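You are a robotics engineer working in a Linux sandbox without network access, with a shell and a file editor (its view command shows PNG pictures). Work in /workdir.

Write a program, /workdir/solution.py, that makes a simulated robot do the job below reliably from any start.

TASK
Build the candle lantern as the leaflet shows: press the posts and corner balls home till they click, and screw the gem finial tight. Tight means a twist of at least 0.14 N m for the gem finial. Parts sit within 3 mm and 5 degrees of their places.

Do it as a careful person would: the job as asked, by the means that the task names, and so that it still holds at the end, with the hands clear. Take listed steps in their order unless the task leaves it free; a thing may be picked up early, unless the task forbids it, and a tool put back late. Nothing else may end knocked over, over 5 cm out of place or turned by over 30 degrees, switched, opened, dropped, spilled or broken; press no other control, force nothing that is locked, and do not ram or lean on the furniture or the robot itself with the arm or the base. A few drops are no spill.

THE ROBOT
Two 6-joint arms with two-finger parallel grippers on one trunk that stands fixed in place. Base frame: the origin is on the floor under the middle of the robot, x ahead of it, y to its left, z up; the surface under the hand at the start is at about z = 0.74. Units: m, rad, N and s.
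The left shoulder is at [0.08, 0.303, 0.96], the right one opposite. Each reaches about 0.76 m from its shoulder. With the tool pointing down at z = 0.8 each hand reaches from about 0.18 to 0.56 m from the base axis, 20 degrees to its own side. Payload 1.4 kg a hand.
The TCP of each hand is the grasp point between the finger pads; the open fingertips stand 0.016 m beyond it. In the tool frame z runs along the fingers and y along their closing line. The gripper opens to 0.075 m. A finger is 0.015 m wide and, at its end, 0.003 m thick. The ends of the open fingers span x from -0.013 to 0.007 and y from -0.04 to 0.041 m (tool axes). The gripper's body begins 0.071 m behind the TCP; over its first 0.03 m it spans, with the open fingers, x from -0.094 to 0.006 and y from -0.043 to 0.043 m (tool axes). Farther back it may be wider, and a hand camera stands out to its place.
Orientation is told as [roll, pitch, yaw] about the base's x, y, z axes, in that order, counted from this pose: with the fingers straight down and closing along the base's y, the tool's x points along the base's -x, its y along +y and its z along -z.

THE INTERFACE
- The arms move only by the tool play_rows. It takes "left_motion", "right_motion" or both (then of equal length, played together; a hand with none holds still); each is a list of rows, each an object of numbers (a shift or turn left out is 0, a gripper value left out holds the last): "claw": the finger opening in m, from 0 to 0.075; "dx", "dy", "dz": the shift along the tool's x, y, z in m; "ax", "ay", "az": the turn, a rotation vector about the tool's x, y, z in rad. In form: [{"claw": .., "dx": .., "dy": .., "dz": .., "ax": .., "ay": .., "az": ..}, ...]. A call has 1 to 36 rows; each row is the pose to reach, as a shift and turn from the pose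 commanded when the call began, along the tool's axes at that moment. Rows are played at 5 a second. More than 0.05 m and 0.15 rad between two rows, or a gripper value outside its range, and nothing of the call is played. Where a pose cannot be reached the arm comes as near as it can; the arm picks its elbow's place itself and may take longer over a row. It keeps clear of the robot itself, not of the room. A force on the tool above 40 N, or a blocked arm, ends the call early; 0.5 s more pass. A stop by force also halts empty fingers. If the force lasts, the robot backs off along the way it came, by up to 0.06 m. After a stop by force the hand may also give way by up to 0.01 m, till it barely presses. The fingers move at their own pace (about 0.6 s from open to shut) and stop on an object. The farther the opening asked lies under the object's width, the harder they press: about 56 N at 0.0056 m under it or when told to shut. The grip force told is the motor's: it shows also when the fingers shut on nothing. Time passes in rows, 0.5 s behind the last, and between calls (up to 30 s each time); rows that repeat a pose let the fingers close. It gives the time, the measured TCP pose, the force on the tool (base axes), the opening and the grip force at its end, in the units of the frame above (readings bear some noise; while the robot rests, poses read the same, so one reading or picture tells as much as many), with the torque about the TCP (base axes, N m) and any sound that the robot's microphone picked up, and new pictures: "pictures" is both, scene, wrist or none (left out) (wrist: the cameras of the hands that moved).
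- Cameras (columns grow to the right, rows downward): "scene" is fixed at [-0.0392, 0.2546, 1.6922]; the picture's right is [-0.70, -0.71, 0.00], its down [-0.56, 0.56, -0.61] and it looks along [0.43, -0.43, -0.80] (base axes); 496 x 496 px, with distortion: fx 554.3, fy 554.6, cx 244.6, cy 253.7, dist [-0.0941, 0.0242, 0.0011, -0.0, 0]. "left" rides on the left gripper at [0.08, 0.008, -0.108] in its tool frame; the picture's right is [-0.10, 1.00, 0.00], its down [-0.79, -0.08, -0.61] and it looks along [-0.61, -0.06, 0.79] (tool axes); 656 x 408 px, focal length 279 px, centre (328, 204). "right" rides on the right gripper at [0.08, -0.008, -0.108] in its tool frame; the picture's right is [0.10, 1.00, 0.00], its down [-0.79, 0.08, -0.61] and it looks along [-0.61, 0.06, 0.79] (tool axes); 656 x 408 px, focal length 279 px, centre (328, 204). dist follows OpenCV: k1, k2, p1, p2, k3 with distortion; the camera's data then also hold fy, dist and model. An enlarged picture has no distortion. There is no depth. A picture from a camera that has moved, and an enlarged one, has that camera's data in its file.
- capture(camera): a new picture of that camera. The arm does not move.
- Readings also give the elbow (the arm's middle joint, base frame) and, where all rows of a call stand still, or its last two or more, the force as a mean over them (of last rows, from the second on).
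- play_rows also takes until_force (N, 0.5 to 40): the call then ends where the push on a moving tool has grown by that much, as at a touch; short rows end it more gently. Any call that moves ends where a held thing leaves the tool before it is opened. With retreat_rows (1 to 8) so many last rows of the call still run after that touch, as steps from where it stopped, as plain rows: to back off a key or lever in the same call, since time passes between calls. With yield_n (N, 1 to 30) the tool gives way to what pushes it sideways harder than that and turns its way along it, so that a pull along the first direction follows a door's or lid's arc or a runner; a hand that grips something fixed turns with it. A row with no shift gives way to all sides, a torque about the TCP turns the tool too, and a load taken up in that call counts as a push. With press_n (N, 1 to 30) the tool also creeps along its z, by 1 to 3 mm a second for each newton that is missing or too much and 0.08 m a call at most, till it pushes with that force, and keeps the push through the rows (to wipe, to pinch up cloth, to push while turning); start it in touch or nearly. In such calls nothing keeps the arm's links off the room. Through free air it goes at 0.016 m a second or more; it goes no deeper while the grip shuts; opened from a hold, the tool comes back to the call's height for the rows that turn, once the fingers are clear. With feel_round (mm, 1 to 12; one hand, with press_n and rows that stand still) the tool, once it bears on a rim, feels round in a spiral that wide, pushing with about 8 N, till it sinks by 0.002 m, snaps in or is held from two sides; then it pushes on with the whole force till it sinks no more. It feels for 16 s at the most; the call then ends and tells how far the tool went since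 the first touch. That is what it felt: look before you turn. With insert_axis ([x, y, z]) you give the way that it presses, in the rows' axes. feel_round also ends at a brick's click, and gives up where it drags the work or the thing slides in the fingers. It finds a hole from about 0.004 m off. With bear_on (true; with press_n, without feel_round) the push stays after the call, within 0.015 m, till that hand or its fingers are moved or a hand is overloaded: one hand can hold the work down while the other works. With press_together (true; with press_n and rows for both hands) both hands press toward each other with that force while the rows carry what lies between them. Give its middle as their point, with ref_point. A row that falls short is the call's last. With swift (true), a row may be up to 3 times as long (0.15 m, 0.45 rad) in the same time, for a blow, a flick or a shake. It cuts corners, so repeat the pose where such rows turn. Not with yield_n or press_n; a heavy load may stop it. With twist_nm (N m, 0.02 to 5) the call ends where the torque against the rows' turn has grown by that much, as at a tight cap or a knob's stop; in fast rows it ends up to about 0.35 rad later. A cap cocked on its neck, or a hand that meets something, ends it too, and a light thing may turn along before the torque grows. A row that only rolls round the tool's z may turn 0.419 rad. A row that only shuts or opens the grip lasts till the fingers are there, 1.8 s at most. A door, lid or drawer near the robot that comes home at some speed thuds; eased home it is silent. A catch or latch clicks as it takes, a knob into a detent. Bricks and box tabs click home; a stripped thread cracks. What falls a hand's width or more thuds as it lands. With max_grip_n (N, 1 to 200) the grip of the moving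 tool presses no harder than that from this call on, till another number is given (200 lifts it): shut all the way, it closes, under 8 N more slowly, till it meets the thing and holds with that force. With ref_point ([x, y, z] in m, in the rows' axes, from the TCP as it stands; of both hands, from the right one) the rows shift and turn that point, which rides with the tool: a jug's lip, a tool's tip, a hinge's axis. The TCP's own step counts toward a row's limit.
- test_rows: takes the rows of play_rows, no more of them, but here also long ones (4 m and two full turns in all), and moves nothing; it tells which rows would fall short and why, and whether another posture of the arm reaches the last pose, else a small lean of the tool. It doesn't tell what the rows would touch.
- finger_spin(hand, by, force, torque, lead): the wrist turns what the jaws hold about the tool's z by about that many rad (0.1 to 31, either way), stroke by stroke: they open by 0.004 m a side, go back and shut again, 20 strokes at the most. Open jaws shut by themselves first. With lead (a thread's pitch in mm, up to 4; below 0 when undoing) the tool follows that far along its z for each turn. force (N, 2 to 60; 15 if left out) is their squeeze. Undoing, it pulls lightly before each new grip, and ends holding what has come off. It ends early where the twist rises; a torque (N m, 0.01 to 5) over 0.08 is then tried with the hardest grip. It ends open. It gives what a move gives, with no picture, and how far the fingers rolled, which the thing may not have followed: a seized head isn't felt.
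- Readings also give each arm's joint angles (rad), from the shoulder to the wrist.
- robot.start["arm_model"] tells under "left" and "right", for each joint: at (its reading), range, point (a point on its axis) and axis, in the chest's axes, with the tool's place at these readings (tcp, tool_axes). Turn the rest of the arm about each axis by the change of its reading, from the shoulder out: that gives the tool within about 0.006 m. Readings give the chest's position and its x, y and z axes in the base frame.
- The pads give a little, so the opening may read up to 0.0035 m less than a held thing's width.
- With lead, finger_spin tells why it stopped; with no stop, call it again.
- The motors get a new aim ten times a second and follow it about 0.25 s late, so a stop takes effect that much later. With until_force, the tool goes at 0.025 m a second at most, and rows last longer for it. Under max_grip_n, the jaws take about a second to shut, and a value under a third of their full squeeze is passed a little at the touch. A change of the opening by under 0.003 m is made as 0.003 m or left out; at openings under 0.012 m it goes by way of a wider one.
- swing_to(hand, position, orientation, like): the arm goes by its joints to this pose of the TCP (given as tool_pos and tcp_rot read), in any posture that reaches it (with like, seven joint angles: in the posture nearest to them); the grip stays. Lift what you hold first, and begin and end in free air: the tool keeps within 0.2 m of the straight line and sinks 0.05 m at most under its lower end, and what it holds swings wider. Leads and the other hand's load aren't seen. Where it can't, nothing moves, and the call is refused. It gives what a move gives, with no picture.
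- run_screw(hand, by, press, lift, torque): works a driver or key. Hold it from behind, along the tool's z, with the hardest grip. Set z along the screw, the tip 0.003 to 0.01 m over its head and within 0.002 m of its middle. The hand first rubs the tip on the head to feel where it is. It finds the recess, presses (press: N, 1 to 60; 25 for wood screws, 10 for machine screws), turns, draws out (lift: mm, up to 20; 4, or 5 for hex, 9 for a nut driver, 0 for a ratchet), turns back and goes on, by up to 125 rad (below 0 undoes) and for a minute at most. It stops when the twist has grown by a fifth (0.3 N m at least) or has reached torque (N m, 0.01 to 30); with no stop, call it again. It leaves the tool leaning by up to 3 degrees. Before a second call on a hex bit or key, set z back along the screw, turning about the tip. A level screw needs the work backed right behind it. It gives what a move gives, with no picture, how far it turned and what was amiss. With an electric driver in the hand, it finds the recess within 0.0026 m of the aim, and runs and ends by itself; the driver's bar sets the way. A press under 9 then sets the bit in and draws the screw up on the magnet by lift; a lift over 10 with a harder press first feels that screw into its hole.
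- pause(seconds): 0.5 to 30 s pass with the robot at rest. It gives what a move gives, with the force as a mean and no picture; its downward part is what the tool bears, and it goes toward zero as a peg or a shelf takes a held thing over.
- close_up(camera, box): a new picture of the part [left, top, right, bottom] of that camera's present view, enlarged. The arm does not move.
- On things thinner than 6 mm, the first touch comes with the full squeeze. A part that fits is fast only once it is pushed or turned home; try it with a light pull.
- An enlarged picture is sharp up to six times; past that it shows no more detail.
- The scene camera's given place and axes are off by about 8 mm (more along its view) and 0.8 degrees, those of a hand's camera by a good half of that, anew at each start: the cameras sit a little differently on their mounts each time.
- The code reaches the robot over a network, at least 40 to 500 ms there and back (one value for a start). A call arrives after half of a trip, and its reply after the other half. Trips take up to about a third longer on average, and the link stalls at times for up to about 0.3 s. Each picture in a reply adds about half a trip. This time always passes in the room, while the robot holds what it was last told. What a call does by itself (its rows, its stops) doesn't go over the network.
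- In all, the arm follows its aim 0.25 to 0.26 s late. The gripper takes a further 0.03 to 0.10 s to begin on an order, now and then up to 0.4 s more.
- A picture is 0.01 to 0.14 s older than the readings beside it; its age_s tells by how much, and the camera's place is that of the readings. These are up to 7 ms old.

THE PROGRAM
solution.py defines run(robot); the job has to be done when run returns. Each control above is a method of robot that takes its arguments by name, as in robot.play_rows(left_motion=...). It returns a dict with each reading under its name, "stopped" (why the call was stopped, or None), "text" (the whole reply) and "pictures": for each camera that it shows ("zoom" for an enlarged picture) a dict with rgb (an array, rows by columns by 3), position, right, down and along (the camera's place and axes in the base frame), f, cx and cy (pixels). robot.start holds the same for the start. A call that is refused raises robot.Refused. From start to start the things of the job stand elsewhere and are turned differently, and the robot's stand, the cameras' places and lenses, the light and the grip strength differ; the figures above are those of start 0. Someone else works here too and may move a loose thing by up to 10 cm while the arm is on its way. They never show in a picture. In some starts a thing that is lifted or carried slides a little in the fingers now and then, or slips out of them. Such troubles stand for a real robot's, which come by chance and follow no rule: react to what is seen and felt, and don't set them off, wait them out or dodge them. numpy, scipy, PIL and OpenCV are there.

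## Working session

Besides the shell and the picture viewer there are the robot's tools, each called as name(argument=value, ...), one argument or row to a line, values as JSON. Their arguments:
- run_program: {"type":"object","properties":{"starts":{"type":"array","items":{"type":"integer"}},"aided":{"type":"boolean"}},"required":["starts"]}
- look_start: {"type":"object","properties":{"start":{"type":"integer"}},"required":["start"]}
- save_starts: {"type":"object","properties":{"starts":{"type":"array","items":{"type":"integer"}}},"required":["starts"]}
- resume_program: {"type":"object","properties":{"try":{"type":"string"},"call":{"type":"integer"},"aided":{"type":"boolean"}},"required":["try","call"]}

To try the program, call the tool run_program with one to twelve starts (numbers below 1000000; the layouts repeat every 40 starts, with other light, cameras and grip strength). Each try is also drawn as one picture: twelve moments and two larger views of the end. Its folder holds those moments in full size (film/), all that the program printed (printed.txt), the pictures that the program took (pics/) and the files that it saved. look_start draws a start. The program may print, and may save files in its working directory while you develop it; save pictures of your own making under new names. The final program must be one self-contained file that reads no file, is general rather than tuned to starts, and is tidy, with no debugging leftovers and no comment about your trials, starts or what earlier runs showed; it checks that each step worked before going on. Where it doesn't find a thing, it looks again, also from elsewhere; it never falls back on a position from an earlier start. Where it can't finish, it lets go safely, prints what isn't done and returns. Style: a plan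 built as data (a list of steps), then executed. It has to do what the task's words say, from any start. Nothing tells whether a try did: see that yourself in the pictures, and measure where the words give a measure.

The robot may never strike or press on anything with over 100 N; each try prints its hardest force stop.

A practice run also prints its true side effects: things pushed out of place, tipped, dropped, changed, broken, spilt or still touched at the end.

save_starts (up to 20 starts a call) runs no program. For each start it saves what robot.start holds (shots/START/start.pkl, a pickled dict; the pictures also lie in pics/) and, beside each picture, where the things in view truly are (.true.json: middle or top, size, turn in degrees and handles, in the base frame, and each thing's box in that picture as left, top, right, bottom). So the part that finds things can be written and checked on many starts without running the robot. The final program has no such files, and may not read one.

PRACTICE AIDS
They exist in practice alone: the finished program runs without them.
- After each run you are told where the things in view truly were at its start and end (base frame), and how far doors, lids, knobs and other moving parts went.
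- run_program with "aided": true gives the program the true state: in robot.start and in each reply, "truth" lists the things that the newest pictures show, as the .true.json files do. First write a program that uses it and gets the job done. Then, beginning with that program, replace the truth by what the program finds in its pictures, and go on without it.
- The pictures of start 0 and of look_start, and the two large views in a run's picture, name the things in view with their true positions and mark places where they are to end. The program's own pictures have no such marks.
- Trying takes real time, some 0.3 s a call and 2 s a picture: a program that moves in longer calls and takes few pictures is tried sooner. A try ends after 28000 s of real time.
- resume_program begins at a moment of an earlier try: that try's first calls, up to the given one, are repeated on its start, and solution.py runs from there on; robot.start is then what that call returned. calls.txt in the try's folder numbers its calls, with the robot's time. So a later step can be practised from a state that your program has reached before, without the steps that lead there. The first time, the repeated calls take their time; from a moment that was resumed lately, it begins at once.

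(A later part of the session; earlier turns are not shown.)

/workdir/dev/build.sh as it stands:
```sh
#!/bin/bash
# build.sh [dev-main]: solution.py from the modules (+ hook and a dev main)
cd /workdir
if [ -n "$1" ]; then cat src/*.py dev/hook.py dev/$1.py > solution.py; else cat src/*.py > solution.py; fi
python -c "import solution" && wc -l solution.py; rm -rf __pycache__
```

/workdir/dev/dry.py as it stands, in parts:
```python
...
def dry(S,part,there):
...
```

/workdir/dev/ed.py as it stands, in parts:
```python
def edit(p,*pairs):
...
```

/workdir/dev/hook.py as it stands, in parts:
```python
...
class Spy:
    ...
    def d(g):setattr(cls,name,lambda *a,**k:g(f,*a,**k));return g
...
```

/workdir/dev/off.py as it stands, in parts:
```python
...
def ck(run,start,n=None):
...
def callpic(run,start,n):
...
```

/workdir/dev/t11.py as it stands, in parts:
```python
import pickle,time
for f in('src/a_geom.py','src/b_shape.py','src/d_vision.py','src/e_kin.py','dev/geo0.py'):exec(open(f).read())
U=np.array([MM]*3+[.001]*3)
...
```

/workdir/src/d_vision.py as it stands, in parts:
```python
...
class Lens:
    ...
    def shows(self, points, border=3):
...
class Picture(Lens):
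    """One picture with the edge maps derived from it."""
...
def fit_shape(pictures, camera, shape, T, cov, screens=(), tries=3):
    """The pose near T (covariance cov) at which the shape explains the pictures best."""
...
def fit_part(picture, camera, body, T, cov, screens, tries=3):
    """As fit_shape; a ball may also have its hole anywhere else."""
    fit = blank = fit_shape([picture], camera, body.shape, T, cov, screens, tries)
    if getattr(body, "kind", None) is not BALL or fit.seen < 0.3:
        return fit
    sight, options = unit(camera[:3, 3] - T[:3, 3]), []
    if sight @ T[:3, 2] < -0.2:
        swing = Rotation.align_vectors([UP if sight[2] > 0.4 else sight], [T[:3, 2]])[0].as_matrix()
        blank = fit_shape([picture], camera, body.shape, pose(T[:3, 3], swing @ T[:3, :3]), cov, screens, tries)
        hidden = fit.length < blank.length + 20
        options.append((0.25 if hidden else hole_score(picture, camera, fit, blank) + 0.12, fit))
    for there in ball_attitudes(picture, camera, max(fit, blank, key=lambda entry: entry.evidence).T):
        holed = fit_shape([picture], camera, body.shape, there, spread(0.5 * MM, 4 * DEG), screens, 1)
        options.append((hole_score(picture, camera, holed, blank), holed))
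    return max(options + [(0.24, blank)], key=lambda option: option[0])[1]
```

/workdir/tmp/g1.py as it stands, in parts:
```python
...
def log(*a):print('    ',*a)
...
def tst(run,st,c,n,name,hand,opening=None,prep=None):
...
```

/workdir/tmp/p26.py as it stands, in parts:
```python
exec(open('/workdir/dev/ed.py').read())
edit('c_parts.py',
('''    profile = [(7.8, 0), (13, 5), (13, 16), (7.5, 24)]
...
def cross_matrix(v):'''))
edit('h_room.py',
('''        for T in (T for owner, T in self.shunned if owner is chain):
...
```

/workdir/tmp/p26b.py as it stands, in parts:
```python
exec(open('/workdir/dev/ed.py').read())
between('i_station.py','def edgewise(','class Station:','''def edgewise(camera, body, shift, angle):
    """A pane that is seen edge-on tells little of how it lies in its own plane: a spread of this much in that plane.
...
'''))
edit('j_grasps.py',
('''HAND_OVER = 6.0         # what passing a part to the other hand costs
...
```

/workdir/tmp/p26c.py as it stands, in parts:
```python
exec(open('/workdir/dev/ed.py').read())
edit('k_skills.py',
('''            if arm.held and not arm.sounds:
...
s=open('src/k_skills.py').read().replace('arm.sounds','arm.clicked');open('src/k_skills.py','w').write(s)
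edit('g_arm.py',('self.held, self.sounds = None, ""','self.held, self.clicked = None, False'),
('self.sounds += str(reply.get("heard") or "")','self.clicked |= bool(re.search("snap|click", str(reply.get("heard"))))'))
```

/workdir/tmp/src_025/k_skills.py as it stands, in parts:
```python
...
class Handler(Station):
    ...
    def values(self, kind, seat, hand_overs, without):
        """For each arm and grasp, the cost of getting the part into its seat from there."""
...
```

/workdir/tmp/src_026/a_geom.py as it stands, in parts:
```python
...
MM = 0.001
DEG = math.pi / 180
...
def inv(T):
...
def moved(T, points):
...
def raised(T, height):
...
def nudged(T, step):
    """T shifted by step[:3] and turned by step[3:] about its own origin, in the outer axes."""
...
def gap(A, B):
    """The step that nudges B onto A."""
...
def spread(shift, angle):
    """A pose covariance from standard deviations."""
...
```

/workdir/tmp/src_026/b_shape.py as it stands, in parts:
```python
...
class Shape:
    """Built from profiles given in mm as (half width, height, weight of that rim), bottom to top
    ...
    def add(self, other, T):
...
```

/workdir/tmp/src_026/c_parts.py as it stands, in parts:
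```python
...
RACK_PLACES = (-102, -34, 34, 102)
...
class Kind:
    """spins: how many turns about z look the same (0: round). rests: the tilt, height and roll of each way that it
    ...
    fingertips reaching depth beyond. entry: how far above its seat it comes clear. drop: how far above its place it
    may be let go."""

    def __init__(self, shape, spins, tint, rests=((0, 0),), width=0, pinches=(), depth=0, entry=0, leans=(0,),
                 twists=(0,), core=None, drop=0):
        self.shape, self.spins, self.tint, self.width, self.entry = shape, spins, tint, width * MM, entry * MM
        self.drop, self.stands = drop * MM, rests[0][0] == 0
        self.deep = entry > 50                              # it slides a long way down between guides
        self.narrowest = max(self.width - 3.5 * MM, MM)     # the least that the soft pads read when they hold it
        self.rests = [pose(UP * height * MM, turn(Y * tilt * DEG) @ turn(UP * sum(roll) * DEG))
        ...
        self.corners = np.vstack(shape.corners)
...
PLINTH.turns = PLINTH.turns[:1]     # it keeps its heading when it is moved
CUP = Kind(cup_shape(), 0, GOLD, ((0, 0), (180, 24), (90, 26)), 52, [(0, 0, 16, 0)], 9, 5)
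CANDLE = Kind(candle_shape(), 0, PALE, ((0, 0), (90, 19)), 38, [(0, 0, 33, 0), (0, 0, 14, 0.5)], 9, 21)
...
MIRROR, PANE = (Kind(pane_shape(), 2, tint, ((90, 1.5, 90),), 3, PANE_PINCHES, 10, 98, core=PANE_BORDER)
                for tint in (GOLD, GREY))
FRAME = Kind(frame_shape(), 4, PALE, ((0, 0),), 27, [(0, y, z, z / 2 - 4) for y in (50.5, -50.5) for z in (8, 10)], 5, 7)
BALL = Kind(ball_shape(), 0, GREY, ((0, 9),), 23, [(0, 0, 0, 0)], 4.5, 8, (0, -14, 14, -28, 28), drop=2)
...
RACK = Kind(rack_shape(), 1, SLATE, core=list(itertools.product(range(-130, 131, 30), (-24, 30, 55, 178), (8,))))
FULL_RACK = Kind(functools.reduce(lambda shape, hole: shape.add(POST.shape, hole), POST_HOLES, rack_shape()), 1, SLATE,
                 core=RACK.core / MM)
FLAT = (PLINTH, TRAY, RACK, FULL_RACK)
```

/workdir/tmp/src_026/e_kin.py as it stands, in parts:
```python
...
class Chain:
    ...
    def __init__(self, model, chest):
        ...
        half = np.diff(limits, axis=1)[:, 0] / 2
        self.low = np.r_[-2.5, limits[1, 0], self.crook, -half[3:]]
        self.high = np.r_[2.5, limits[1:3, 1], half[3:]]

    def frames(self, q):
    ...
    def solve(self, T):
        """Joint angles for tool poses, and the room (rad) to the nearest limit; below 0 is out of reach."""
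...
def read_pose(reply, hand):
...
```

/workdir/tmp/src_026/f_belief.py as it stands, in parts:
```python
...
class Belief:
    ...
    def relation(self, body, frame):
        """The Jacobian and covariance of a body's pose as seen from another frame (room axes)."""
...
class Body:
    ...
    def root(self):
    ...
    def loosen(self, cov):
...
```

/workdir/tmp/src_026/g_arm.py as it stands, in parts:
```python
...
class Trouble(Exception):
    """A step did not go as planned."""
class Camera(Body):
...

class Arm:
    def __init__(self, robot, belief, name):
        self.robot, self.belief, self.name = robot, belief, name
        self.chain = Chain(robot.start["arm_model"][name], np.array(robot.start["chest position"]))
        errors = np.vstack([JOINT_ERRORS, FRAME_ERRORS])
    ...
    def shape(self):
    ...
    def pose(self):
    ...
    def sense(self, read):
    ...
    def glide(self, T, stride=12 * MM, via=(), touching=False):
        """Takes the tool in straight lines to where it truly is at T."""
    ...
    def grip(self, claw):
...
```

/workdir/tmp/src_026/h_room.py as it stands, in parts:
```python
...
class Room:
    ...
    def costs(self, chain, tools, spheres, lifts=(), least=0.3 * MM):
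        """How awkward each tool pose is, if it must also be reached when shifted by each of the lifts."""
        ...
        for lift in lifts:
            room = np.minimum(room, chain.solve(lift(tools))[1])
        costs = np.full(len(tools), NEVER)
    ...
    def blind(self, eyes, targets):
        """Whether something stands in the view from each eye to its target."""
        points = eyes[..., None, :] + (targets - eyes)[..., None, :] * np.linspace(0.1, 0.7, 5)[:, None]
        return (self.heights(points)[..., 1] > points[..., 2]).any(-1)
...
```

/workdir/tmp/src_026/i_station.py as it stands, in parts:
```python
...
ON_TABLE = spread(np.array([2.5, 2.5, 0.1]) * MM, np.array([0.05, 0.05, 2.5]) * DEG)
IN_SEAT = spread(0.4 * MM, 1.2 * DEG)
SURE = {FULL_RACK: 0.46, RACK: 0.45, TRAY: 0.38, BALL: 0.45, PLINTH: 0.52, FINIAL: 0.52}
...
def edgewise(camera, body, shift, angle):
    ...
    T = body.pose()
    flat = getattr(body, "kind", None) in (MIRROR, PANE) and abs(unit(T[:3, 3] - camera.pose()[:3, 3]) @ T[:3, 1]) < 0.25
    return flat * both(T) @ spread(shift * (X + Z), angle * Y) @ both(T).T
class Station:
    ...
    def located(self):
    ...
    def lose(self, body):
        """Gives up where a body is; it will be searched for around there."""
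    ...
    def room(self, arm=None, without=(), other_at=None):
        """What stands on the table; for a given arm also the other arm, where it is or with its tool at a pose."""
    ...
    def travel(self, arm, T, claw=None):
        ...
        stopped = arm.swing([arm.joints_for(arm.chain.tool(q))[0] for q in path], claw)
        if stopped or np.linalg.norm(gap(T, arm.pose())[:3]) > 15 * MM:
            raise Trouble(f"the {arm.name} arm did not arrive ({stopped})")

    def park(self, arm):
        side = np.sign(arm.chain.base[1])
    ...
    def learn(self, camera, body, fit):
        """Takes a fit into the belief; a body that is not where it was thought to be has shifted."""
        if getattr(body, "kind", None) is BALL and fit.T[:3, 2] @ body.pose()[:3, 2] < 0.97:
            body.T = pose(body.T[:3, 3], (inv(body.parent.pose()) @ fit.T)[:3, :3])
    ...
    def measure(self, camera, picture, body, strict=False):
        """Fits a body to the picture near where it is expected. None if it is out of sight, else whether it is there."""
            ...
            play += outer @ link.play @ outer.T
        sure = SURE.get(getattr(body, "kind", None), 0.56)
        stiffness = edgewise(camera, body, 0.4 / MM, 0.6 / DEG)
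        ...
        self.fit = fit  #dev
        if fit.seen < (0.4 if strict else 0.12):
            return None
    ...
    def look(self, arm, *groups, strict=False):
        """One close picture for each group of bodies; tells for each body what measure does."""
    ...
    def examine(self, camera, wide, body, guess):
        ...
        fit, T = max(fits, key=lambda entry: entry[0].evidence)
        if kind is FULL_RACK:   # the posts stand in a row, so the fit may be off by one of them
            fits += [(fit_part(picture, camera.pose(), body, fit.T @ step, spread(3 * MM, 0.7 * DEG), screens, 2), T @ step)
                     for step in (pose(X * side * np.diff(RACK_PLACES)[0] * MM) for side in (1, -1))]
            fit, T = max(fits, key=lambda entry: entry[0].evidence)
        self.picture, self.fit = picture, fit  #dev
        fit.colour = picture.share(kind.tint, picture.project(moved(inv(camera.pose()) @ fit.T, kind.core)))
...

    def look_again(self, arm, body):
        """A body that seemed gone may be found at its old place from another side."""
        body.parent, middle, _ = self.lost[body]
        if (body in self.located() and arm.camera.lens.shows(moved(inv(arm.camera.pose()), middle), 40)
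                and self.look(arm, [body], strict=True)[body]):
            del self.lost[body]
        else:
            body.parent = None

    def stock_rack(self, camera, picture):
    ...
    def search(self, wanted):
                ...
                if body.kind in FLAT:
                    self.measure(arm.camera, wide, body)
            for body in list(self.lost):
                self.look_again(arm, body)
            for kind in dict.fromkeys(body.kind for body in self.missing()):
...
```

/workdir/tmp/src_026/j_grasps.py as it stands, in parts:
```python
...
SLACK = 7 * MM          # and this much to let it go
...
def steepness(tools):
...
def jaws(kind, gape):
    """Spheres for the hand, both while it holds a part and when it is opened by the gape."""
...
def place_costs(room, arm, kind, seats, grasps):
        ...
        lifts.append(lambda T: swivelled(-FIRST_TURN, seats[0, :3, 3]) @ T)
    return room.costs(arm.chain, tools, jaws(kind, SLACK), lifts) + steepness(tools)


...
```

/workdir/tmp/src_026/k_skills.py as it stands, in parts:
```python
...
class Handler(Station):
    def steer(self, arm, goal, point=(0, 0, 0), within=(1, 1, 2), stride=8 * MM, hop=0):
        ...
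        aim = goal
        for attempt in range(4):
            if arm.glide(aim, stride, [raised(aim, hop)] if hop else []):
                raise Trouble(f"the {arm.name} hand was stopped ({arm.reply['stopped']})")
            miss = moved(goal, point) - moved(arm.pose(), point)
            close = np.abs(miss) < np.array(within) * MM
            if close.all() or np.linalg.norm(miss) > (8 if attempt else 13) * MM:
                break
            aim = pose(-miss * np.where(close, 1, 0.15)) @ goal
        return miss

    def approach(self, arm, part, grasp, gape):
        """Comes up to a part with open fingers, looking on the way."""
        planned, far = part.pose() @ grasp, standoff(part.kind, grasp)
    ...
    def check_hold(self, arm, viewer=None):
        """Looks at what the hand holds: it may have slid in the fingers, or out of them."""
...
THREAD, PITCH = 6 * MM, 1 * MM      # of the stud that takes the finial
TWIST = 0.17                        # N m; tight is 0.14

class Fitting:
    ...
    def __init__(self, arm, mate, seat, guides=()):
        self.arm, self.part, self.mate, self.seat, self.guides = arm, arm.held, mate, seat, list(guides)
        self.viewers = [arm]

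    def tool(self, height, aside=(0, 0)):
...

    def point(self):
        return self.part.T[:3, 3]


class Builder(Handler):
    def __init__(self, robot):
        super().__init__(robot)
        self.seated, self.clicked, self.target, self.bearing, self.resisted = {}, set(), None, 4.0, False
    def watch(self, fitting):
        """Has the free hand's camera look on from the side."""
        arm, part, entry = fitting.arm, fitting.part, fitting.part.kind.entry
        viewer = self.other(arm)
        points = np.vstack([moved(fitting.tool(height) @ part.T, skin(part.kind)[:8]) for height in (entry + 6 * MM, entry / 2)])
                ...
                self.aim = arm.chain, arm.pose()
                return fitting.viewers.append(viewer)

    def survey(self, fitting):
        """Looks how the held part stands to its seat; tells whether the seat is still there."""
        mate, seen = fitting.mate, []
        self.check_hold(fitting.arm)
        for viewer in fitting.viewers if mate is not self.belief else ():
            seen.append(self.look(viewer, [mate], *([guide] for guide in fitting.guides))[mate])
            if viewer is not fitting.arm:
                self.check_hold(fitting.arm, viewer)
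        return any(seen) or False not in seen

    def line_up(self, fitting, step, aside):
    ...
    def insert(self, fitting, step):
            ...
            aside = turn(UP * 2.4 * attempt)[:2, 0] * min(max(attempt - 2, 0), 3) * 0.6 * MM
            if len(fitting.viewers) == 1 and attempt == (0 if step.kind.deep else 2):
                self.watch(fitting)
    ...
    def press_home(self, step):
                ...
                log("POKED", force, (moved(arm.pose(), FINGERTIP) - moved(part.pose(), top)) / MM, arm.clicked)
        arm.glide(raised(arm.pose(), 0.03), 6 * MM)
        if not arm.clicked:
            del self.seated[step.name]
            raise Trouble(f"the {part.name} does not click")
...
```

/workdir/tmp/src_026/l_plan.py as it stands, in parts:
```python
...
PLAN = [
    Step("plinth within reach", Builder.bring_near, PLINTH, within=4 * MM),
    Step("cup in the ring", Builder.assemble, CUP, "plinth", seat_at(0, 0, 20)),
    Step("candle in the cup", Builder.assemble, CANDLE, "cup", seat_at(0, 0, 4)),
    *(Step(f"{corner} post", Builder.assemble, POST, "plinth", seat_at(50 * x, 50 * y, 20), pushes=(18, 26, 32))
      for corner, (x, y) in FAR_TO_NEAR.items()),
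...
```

```bash
cd /workdir; python - <<'E'
exec(open('/workdir/dev/ed.py').read())
edit('c_parts.py',
('''    may be let go."""

    def __init__(self, shape, spins, tint, rests=((0, 0),), width=0, pinches=(), depth=0, entry=0, leans=(0,),
                 twists=(0,), core=None, drop=0):
''','''    may be let go. echoes: the shifts at which it looks partly like itself."""

    def __init__(self, shape, spins, tint, rests=((0, 0),), width=0, pinches=(), depth=0, entry=0, leans=(0,),
                 twists=(0,), core=None, drop=0, echoes=()):
'''),
('''        self.drop, self.stands = drop * MM, rests[0][0] == 0
''','''        self.drop, self.stands = drop * MM, rests[0][0] == 0
        self.echoes = [pose(side * shift * MM) for shift in echoes for side in (1, -1)]
'''),
('52, [(0, 0, 16, 0)], 9, 5)','52, [(0, 0, 18, 0)], 9, 5)'),
('for z in (8, 10)], 5, 7)','for z in (8, 10)], 5, 7,\n             echoes=(27 * X, 27 * Y))'),
('core=RACK.core / MM)','core=RACK.core / MM, echoes=[68 * X])'))
edit('d_vision.py',
('''    """As fit_shape; a ball may also have its hole anywhere else."""
    fit = blank = fit_shape([picture], camera, body.shape, T, cov, screens, tries)
    if getattr(body, "kind", None) is not BALL or fit.seen < 0.3:
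        return fit
''','''    """As fit_shape; but the thing may also lie at an echo of that pose, and a ball may have its hole anywhere else."""
    fit = blank = fit_shape([picture], camera, body.shape, T, cov, screens, tries)
    if body.kind and fit.support < 0.8:
        echoes = [fit_shape([picture], camera, body.shape, fit.T @ echo, spread(3 * MM, 0.7 * DEG), screens, 2)
                  for echo in body.kind.echoes]
        fit = max([fit] + [echo for echo in echoes if echo.support > fit.support + 0.1], key=lambda entry: entry.evidence)
    if body.kind is not BALL or fit.seen < 0.3:
        return fit
'''))
edit('e_kin.py',
('''        self.low = np.r_[-2.5, limits[1, 0], self.crook, -half[3:]]
        self.high = np.r_[2.5, limits[1:3, 1], half[3:]]
''','''        swings = np.sort(np.sign(self.base[1]) * np.array([-1.42, 2.5]))    # inwards, the trunk is in the way
        self.low = np.r_[swings[0], limits[1, 0], self.crook, -half[3:]]
        self.high = np.r_[swings[1], limits[1:3, 1], half[3:]]
'''))
edit('g_arm.py',('''class Arm:
    def __init__''','''class Arm:
    kind = None

    def __init__'''))
edit('h_room.py',
('room = np.minimum(room, chain.solve(lift(tools))[1])','room = np.minimum(room, chain.solve(lift(tools))[1] + 0.035)'),
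('np.linspace(0.1, 0.7, 5)','np.linspace(0.1, 0.7, 10)'))
edit('i_station.py',
('flat = getattr(body, "kind", None) in (MIRROR, PANE)','flat = body.kind in (MIRROR, PANE)'),
('if getattr(body, "kind", None) is BALL and','if body.kind is BALL and'),
('SURE.get(getattr(body, "kind", None), 0.56)','SURE.get(body.kind, 0.56)'),
('        if fit.seen < (0.4 if strict else 0.12):','        if fit.seen < (0.4 if strict and fit.support < 0.7 else 0.12):'),
('''        if kind is FULL_RACK:   # the posts stand in a row, so the fit may be off by one of them
            fits += [(fit_part(picture, camera.pose(), body, fit.T @ step, spread(3 * MM, 0.7 * DEG), screens, 2), T @ step)
                     for step in (pose(X * side * np.diff(RACK_PLACES)[0] * MM) for side in (1, -1))]
            fit, T = max(fits, key=lambda entry: entry[0].evidence)
''','''        T = min([T] + [T @ echo for echo in kind.echoes], key=lambda place: np.linalg.norm(gap(fit.T, place)[:3]))
'''),
('''    def look_again(self, arm, body):
        """A body that seemed gone may be found at its old place from another side."""
        body.parent, middle, _ = self.lost[body]
        if (body in self.located() and arm.camera.lens.shows(moved(inv(arm.camera.pose()), middle), 40)
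                and self.look(arm, [body], strict=True)[body]):
            del self.lost[body]
        else:
            body.parent = None
''','''    def look_again(self, arm, wide, body):
        """A body that seemed gone may be found at its old place from another side, or near it with all that it bears."""
        (body.parent, middle, ghosts), before, camera = self.lost[body], body.T, arm.camera
        shown = body in self.located() and camera.lens.shows(moved(inv(camera.pose()), middle), 40)
        found = shown and self.look(arm, [body], strict=True)[body]
        if shown and not found and len(ghosts) > 1 and body.parent is self.belief:
            whole = functools.reduce(lambda shape, ghost: shape.add(ghost[0], inv(ghosts[0][1]) @ ghost[1]), ghosts, Shape())
            fingers = [(arm.shape, arm.pose(), MM)]
            fit = max((fit_shape([wide], camera.pose(), whole, nudged(before, np.r_[x, y, 0, 0, 0, 0]), PUSHED, fingers)
                       for x, y in itertools.product((-0.05, 0, 0.05), repeat=2)), key=lambda entry: entry.evidence)
            log("WHOLE", fit.support, fit.seen, gap(fit.T, before) / U)
            body.T = nudged(before, gap(fit.T, before) * (1, 1, 0, 0, 0, 1))
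            body.loosen(ON_TABLE)
            found = self.look(arm, [body], strict=True)[body]
        if found:
            del self.lost[body]
        else:
            body.parent, body.T = None, before
'''),
('IN_SEAT = spread(','PUSHED = spread(np.array([20, 20, 1]) * MM, np.array([0.4, 0.4, 12]) * DEG)\nIN_SEAT = spread('),
('''                    self.measure(arm.camera, wide, body)
''','''                    self.measure(arm.camera, wide, body, strict=True)
'''),
('self.look_again(arm, body)','self.look_again(arm, wide, body)'),
('''        if stopped or np.linalg.norm(gap(T, arm.pose())[:3]) > 15 * MM:
''','''        if stopped or np.linalg.norm(gap(T, arm.pose())[:3]) > 15 * MM:
            log("SHORT", arm.q, path, re.sub(r"(?m)^(left|right|chest).*\\n", "", arm.reply["text"])[:600])
'''))
edit('j_grasps.py',
('''    return room.costs(arm.chain, tools, jaws(kind, SLACK), lifts) + steepness(tools)
''','''    blind = room.blind((lifts[0](tools) @ arm.camera.T)[..., :3, 3], raised(seats, kind.entry)[:, None, :3, 3])
    return room.costs(arm.chain, tools, jaws(kind, SLACK), lifts) + steepness(tools) + 2 * blind
'''))
edit('k_skills.py',
('''    def point(self):
        return self.part.T[:3, 3]
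''','''    def point(self):
        return self.part.T[:3, 3]

    def doubt(self):
        """The deviation of the sideways miss."""
        return math.sqrt(np.linalg.eigvalsh(self.arm.belief.relation(self.part, self.mate)[1][:2, :2])[-1])
'''),
('''        mate, seen = fitting.mate, []
        self.check_hold(fitting.arm)
        for viewer in fitting.viewers if mate is not self.belief else ():
            seen.append(self.look(viewer, [mate], *([guide] for guide in fitting.guides))[mate])
            if viewer is not fitting.arm:
                self.check_hold(fitting.arm, viewer)
        return any(seen) or False not in seen
''','''        mate, seen = fitting.mate, []
        self.check_hold(fitting.arm)
        for viewer in fitting.viewers if mate is not self.belief else ():
            seen.append(self.look(viewer, [mate], *([guide] for guide in fitting.guides))[mate])
            if viewer is not fitting.arm:
                self.check_hold(fitting.arm, viewer)
        return any(seen) or False not in seen
'''),
('''        for attempt in range(4):
            if not self.survey(fitting):
                arm.glide(raised(arm.pose(), 0.02))
                self.lose(fitting.mate.root())
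            miss = fitting.miss() - np.r_[aside, step.kind.entry, 0, 0, 0]
            log("ALIGN", miss / U)
''','''        for attempt in range(4):
            there = self.survey(fitting)
            if fitting.mate is not self.belief and not (there and fitting.doubt() < DOUBT) and self.watch(fitting):
                there = self.survey(fitting)
            if not there:
                arm.glide(raised(arm.pose(), 0.02))
                self.lose(fitting.mate.root())
            miss = fitting.miss() - np.r_[aside, step.kind.entry, 0, 0, 0]
            log("ALIGN", miss / U, "doubt %.2f" % (fitting.doubt() / MM))
            if fitting.mate is not self.belief and fitting.doubt() > 2 * DOUBT:
                raise Trouble(f"no camera shows the seat for the {fitting.part.name}")
'''),
('''        """Has the free hand's camera look on from the side."""
        arm, part, entry = fitting.arm, fitting.part, fitting.part.kind.entry
''','''        """Has the free hand's camera look on from the side; tells whether it has newly come to do so."""
        arm, part, entry = fitting.arm, fitting.part, fitting.part.kind.entry
        if fitting.watched:
            return False
        fitting.watched = True
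'''),
('''                return fitting.viewers.append(viewer)
''','''                fitting.viewers.append(viewer)
                return True
        return False
'''),
('        self.viewers = [arm]\n','        self.viewers, self.watched = [arm], False\n'),
('if len(fitting.viewers) == 1 and attempt == (0 if step.kind.deep else 2):','if step.kind.deep or attempt == 2:'),
('TWIST = 0.17 ','DOUBT = 1.0 * MM                    # beyond this, one camera does not tell well enough how a part stands to its seat\nTWIST = 0.17 '),
('''        arm.glide(raised(arm.pose(), 0.03), 6 * MM)
        if not arm.clicked:''','''        arm.glide(raised(arm.pose(), 0.03), 6 * MM)
        arm.grip(14 * MM)
        if not arm.clicked:'''))
E
cat > tmp/g4.py <<'E'
__name__='x';exec(open('/workdir/tmp/g1.py').read())
tst(26,10,762,766,'frame','r',.04)
S=ck(26,10,762);arm=S.arms[1]
for n in(794,):
  for d in((0,0,0),(30,-20,10),(-60,50,-20),(70,70,30)):
    S=ck(26,10,762);arm=S.arms[1]
    wide=Picture(callpic(26,10,n),arm.camera.level);arm.sense(wide.read_pose@inv(arm.camera.mount));arm.opening=.014
    S.measure(arm.camera,wide,S.rack);S.measure(arm.camera,wide,S.plinth)
    S.plinth.T=nudged(S.plinth.T,np.r_[d[0]*MM,d[1]*MM,0,0,0,d[2]*DEG])
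    try:S.lose(S.plinth)
    except Trouble:pass
    Camera.shoot=lambda *a,**k:wide
    t=time.process_time();S.look_again(arm,wide,S.plinth);print(d,S.plinth.parent,time.process_time()-t)
E
python tmp/g4.py
```

```text
766 frame sd [1.68 1.75 1.9  0.26 0.37 0.31]
       measure r frame True sup 0.92 seen 0.68 surp 4 moved [-14.3 -24.4   1.5  -0.1   0.   -0.6] z1.7
       measure l rack True sup 0.91 seen 0.44 surp 2 moved [ 1.3  0.1  1.4 -0.1 -0.1 -0. ] z1.0
       measure l plinth True sup 0.77 seen 0.32 surp 2 moved [-0.3 -1.1 -0.1  0.   0.  -0.2] z1.0
       measure l plinth True sup 0.77 seen 0.32 surp 0 moved [ 0.  -0.2 -0.4  0.   0.  -0. ] z1.0
(0, 0, 0) <x.Belief object at 0x7f02c9c2d950> 0.30578664
       measure l rack True sup 0.91 seen 0.44 surp 2 moved [ 1.3  0.1  1.4 -0.1 -0.1 -0. ] z1.0
       measure l plinth True sup 0.77 seen 0.32 surp 2 moved [-0.3 -1.1 -0.1  0.   0.  -0.2] z1.0
       measure l plinth None sup 0.28 seen 0.32 surp -1 moved [ 0. -0. -0.  0.  0. -0.] z1.0
     WHOLE 0.5869481951220487 0.5548837935274791 [-30.14  19.28  -1.77  -0.19  -0.09 -10.1 ]
       measure l plinth True sup 0.78 seen 0.32 surp 0 moved [ 0.2  0.5 -0.4  0.   0.  -0. ] z1.0
(30, -20, 10) <x.Belief object at 0x7f02c9c20d60> 11.438672066999999
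       measure l rack True sup 0.91 seen 0.44 surp 2 moved [ 1.3  0.1  1.4 -0.1 -0.1 -0. ] z1.0
       measure l plinth True sup 0.77 seen 0.32 surp 2 moved [-0.3 -1.1 -0.1  0.   0.  -0.2] z1.0
       measure l plinth None sup 0.11 seen 0.29 surp -1 moved [-0.  0. -0. -0. -0.  0.] z1.0
     WHOLE 0.5751204103998202 0.5567791444343799 [ 59.92 -50.69  -1.88  -0.12  -0.07  19.87]
       measure l plinth True sup 0.78 seen 0.32 surp 0 moved [ 0.1  0.5 -0.4  0.   0.  -0. ] z1.0
(-60, 50, -20) <x.Belief object at 0x7f02c9c20e90> 11.249224701000003
       measure l rack True sup 0.91 seen 0.44 surp 2 moved [ 1.3  0.1  1.4 -0.1 -0.1 -0. ] z1.0
       measure l plinth True sup 0.77 seen 0.32 surp 2 moved [-0.3 -1.1 -0.1  0.   0.  -0.2] z1.0
       measure l plinth None sup 0.14 seen 0.31 surp -1 moved [-0. -0.  0. -0.  0. -0.] z1.0
     WHOLE 0.22273749105317295 0.2533372196396333 [44.33 15.94 -0.17  0.16  0.22 -6.65]
       measure l plinth None sup 0.30 seen 0.17 surp -1 moved [-0.  0.  0. -0.  0. -0.] z1.0
(70, 70, 30) None 8.884130483999996
```

```bash
cd /workdir; grep -n "CHECKPOINT\|TROUBLE" runs/026_start14/log.txt | cut -c1-110 | tail -18; cat tmp/n3.py | head -20
```

```text
396:[320 422 115s] CHECKPOINT near left post
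435:[352 454 121s] CHECKPOINT near right post
481:[390 493 128s] CHECKPOINT mirror pane at the back
570:[470 550 149s] CHECKPOINT left lattice pane
681:[571 633 176s] CHECKPOINT right lattice pane
775:[656 707 198s] CHECKPOINT front lattice pane
776:[656 707 201s] TROUBLE front lattice pane : no hand can take the pane 3
777:[656 707 202s] TROUBLE front lattice pane : no hand can take the pane 3
778:[656 707 202s] TROUBLE front lattice pane : no hand can take the pane 3
779:[656 707 203s] TROUBLE front lattice pane : no hand can take the pane 3
780:[656 707 204s] TROUBLE front lattice pane : no hand can take the pane 3
781:[656 707 204s] TROUBLE front lattice pane : no hand can take the pane 3
782:[656 707 205s] TROUBLE front lattice pane : no hand can take the pane 3
783:[656 707 206s] TROUBLE front lattice pane : no hand can take the pane 3
784:[656 707 206s] TROUBLE front lattice pane : no hand can take the pane 3
785:[656 707 207s] TROUBLE front lattice pane : no hand can take the pane 3
786:[656 707 208s] TROUBLE front lattice pane : no hand can take the pane 3
787:[656 707 208s] TROUBLE front lattice pane : no hand can take the pane 3
exec(open('/workdir/dev/dry.py').read())
S=ck(25,4);print([b.name for b in S.located()][:0])
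for p,R in(((0.159,-0.444,0.74),1),((0.17,-0.47,0.74),1),((0.3,-0.6,0.74),3),((0.3,-0.6,0.74),2),((0.3,-0.6,0.74),4)):
    S=ck(25,4);part=S.bodies['finial'];part.put(S.belief,pose(p)@yawed(.3)@FINIAL.rests[R],IN_SEAT);print(p,R)
    S.bodies['roof'].put(S.bodies['frame'],PLAN[-3].seat,IN_SEAT)
    dry(S,part,S.bodies['roof'].pose()@PLAN[-2].seat)
```

```bash
cd /workdir; cat > tmp/g5.py <<'E'
exec(open('/workdir/dev/dry.py').read())
for st,c,k in((14,656,10),):
    S=ck(26,st,c)
    for a in S.arms:
        a.chain.low[0],a.chain.high[0]=np.sort(np.sign(a.chain.base[1])*np.array([-1.42,2.5]))
    step=PLAN[k];loose=[b for b in S.located() if b.kind is step.kind and b not in S.seated.values()];print(step.name,[(b.name,b.pose()[:3,3]) for b in loose])
    dry(S,loose[0],S.plinth.pose()@step.seat)
E
python tmp/g5.py; python - <<'E'
import json,glob
for s in range(20):
    f=glob.glob(f'/workdir/shots/{s}/pics/*scene*.true.json')
    d=json.load(open(f[0]))
    if s==0:print(str(d)[:600])
E
```

```text
front lattice pane [('pane 3', array([0.58, 0.44, 0.75]))]
     FETCH pane 3 left cost 6.4 tilt 48 [ 8.2   0.   78.53]
     PLACE left 2.7 0.3s
{'time_s': 0.0, 'things': [{'name': 'lantern plinth', 'centre': [0.487, -0.206, 0.753], 'size': [0.14, 0.14, 0.026], 'yaw': -164.0, 'tilt': 0, 'foot_top_z': [0.74, 0.766], 'box': [183, 228, 272, 304]}, {'name': 'mirror pane', 'centre': [0.289, 0.076, 0.797], 'size': [0.088, 0.003, 0.098], 'yaw': -88.0, 'tilt': 2, 'foot_top_z': [0.748, 0.846], 'box': [165, 379, 208, 435]}, {'name': 'lattice pane', 'centre': [0.357, 0.078, 0.797], 'size': [0.088, 0.003, 0.098], 'yaw': -88.0, 'tilt': 2, 'foot_top_z': [0.748, 0.846], 'box': [136, 354, 181, 409]}, {'name': 'lattice pane', 'centre': [0.425, 0.081, 0
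```

```bash
cd /workdir; dev/build.sh m2; cp -r src tmp/src_027
```

```text
2491 solution.py
```

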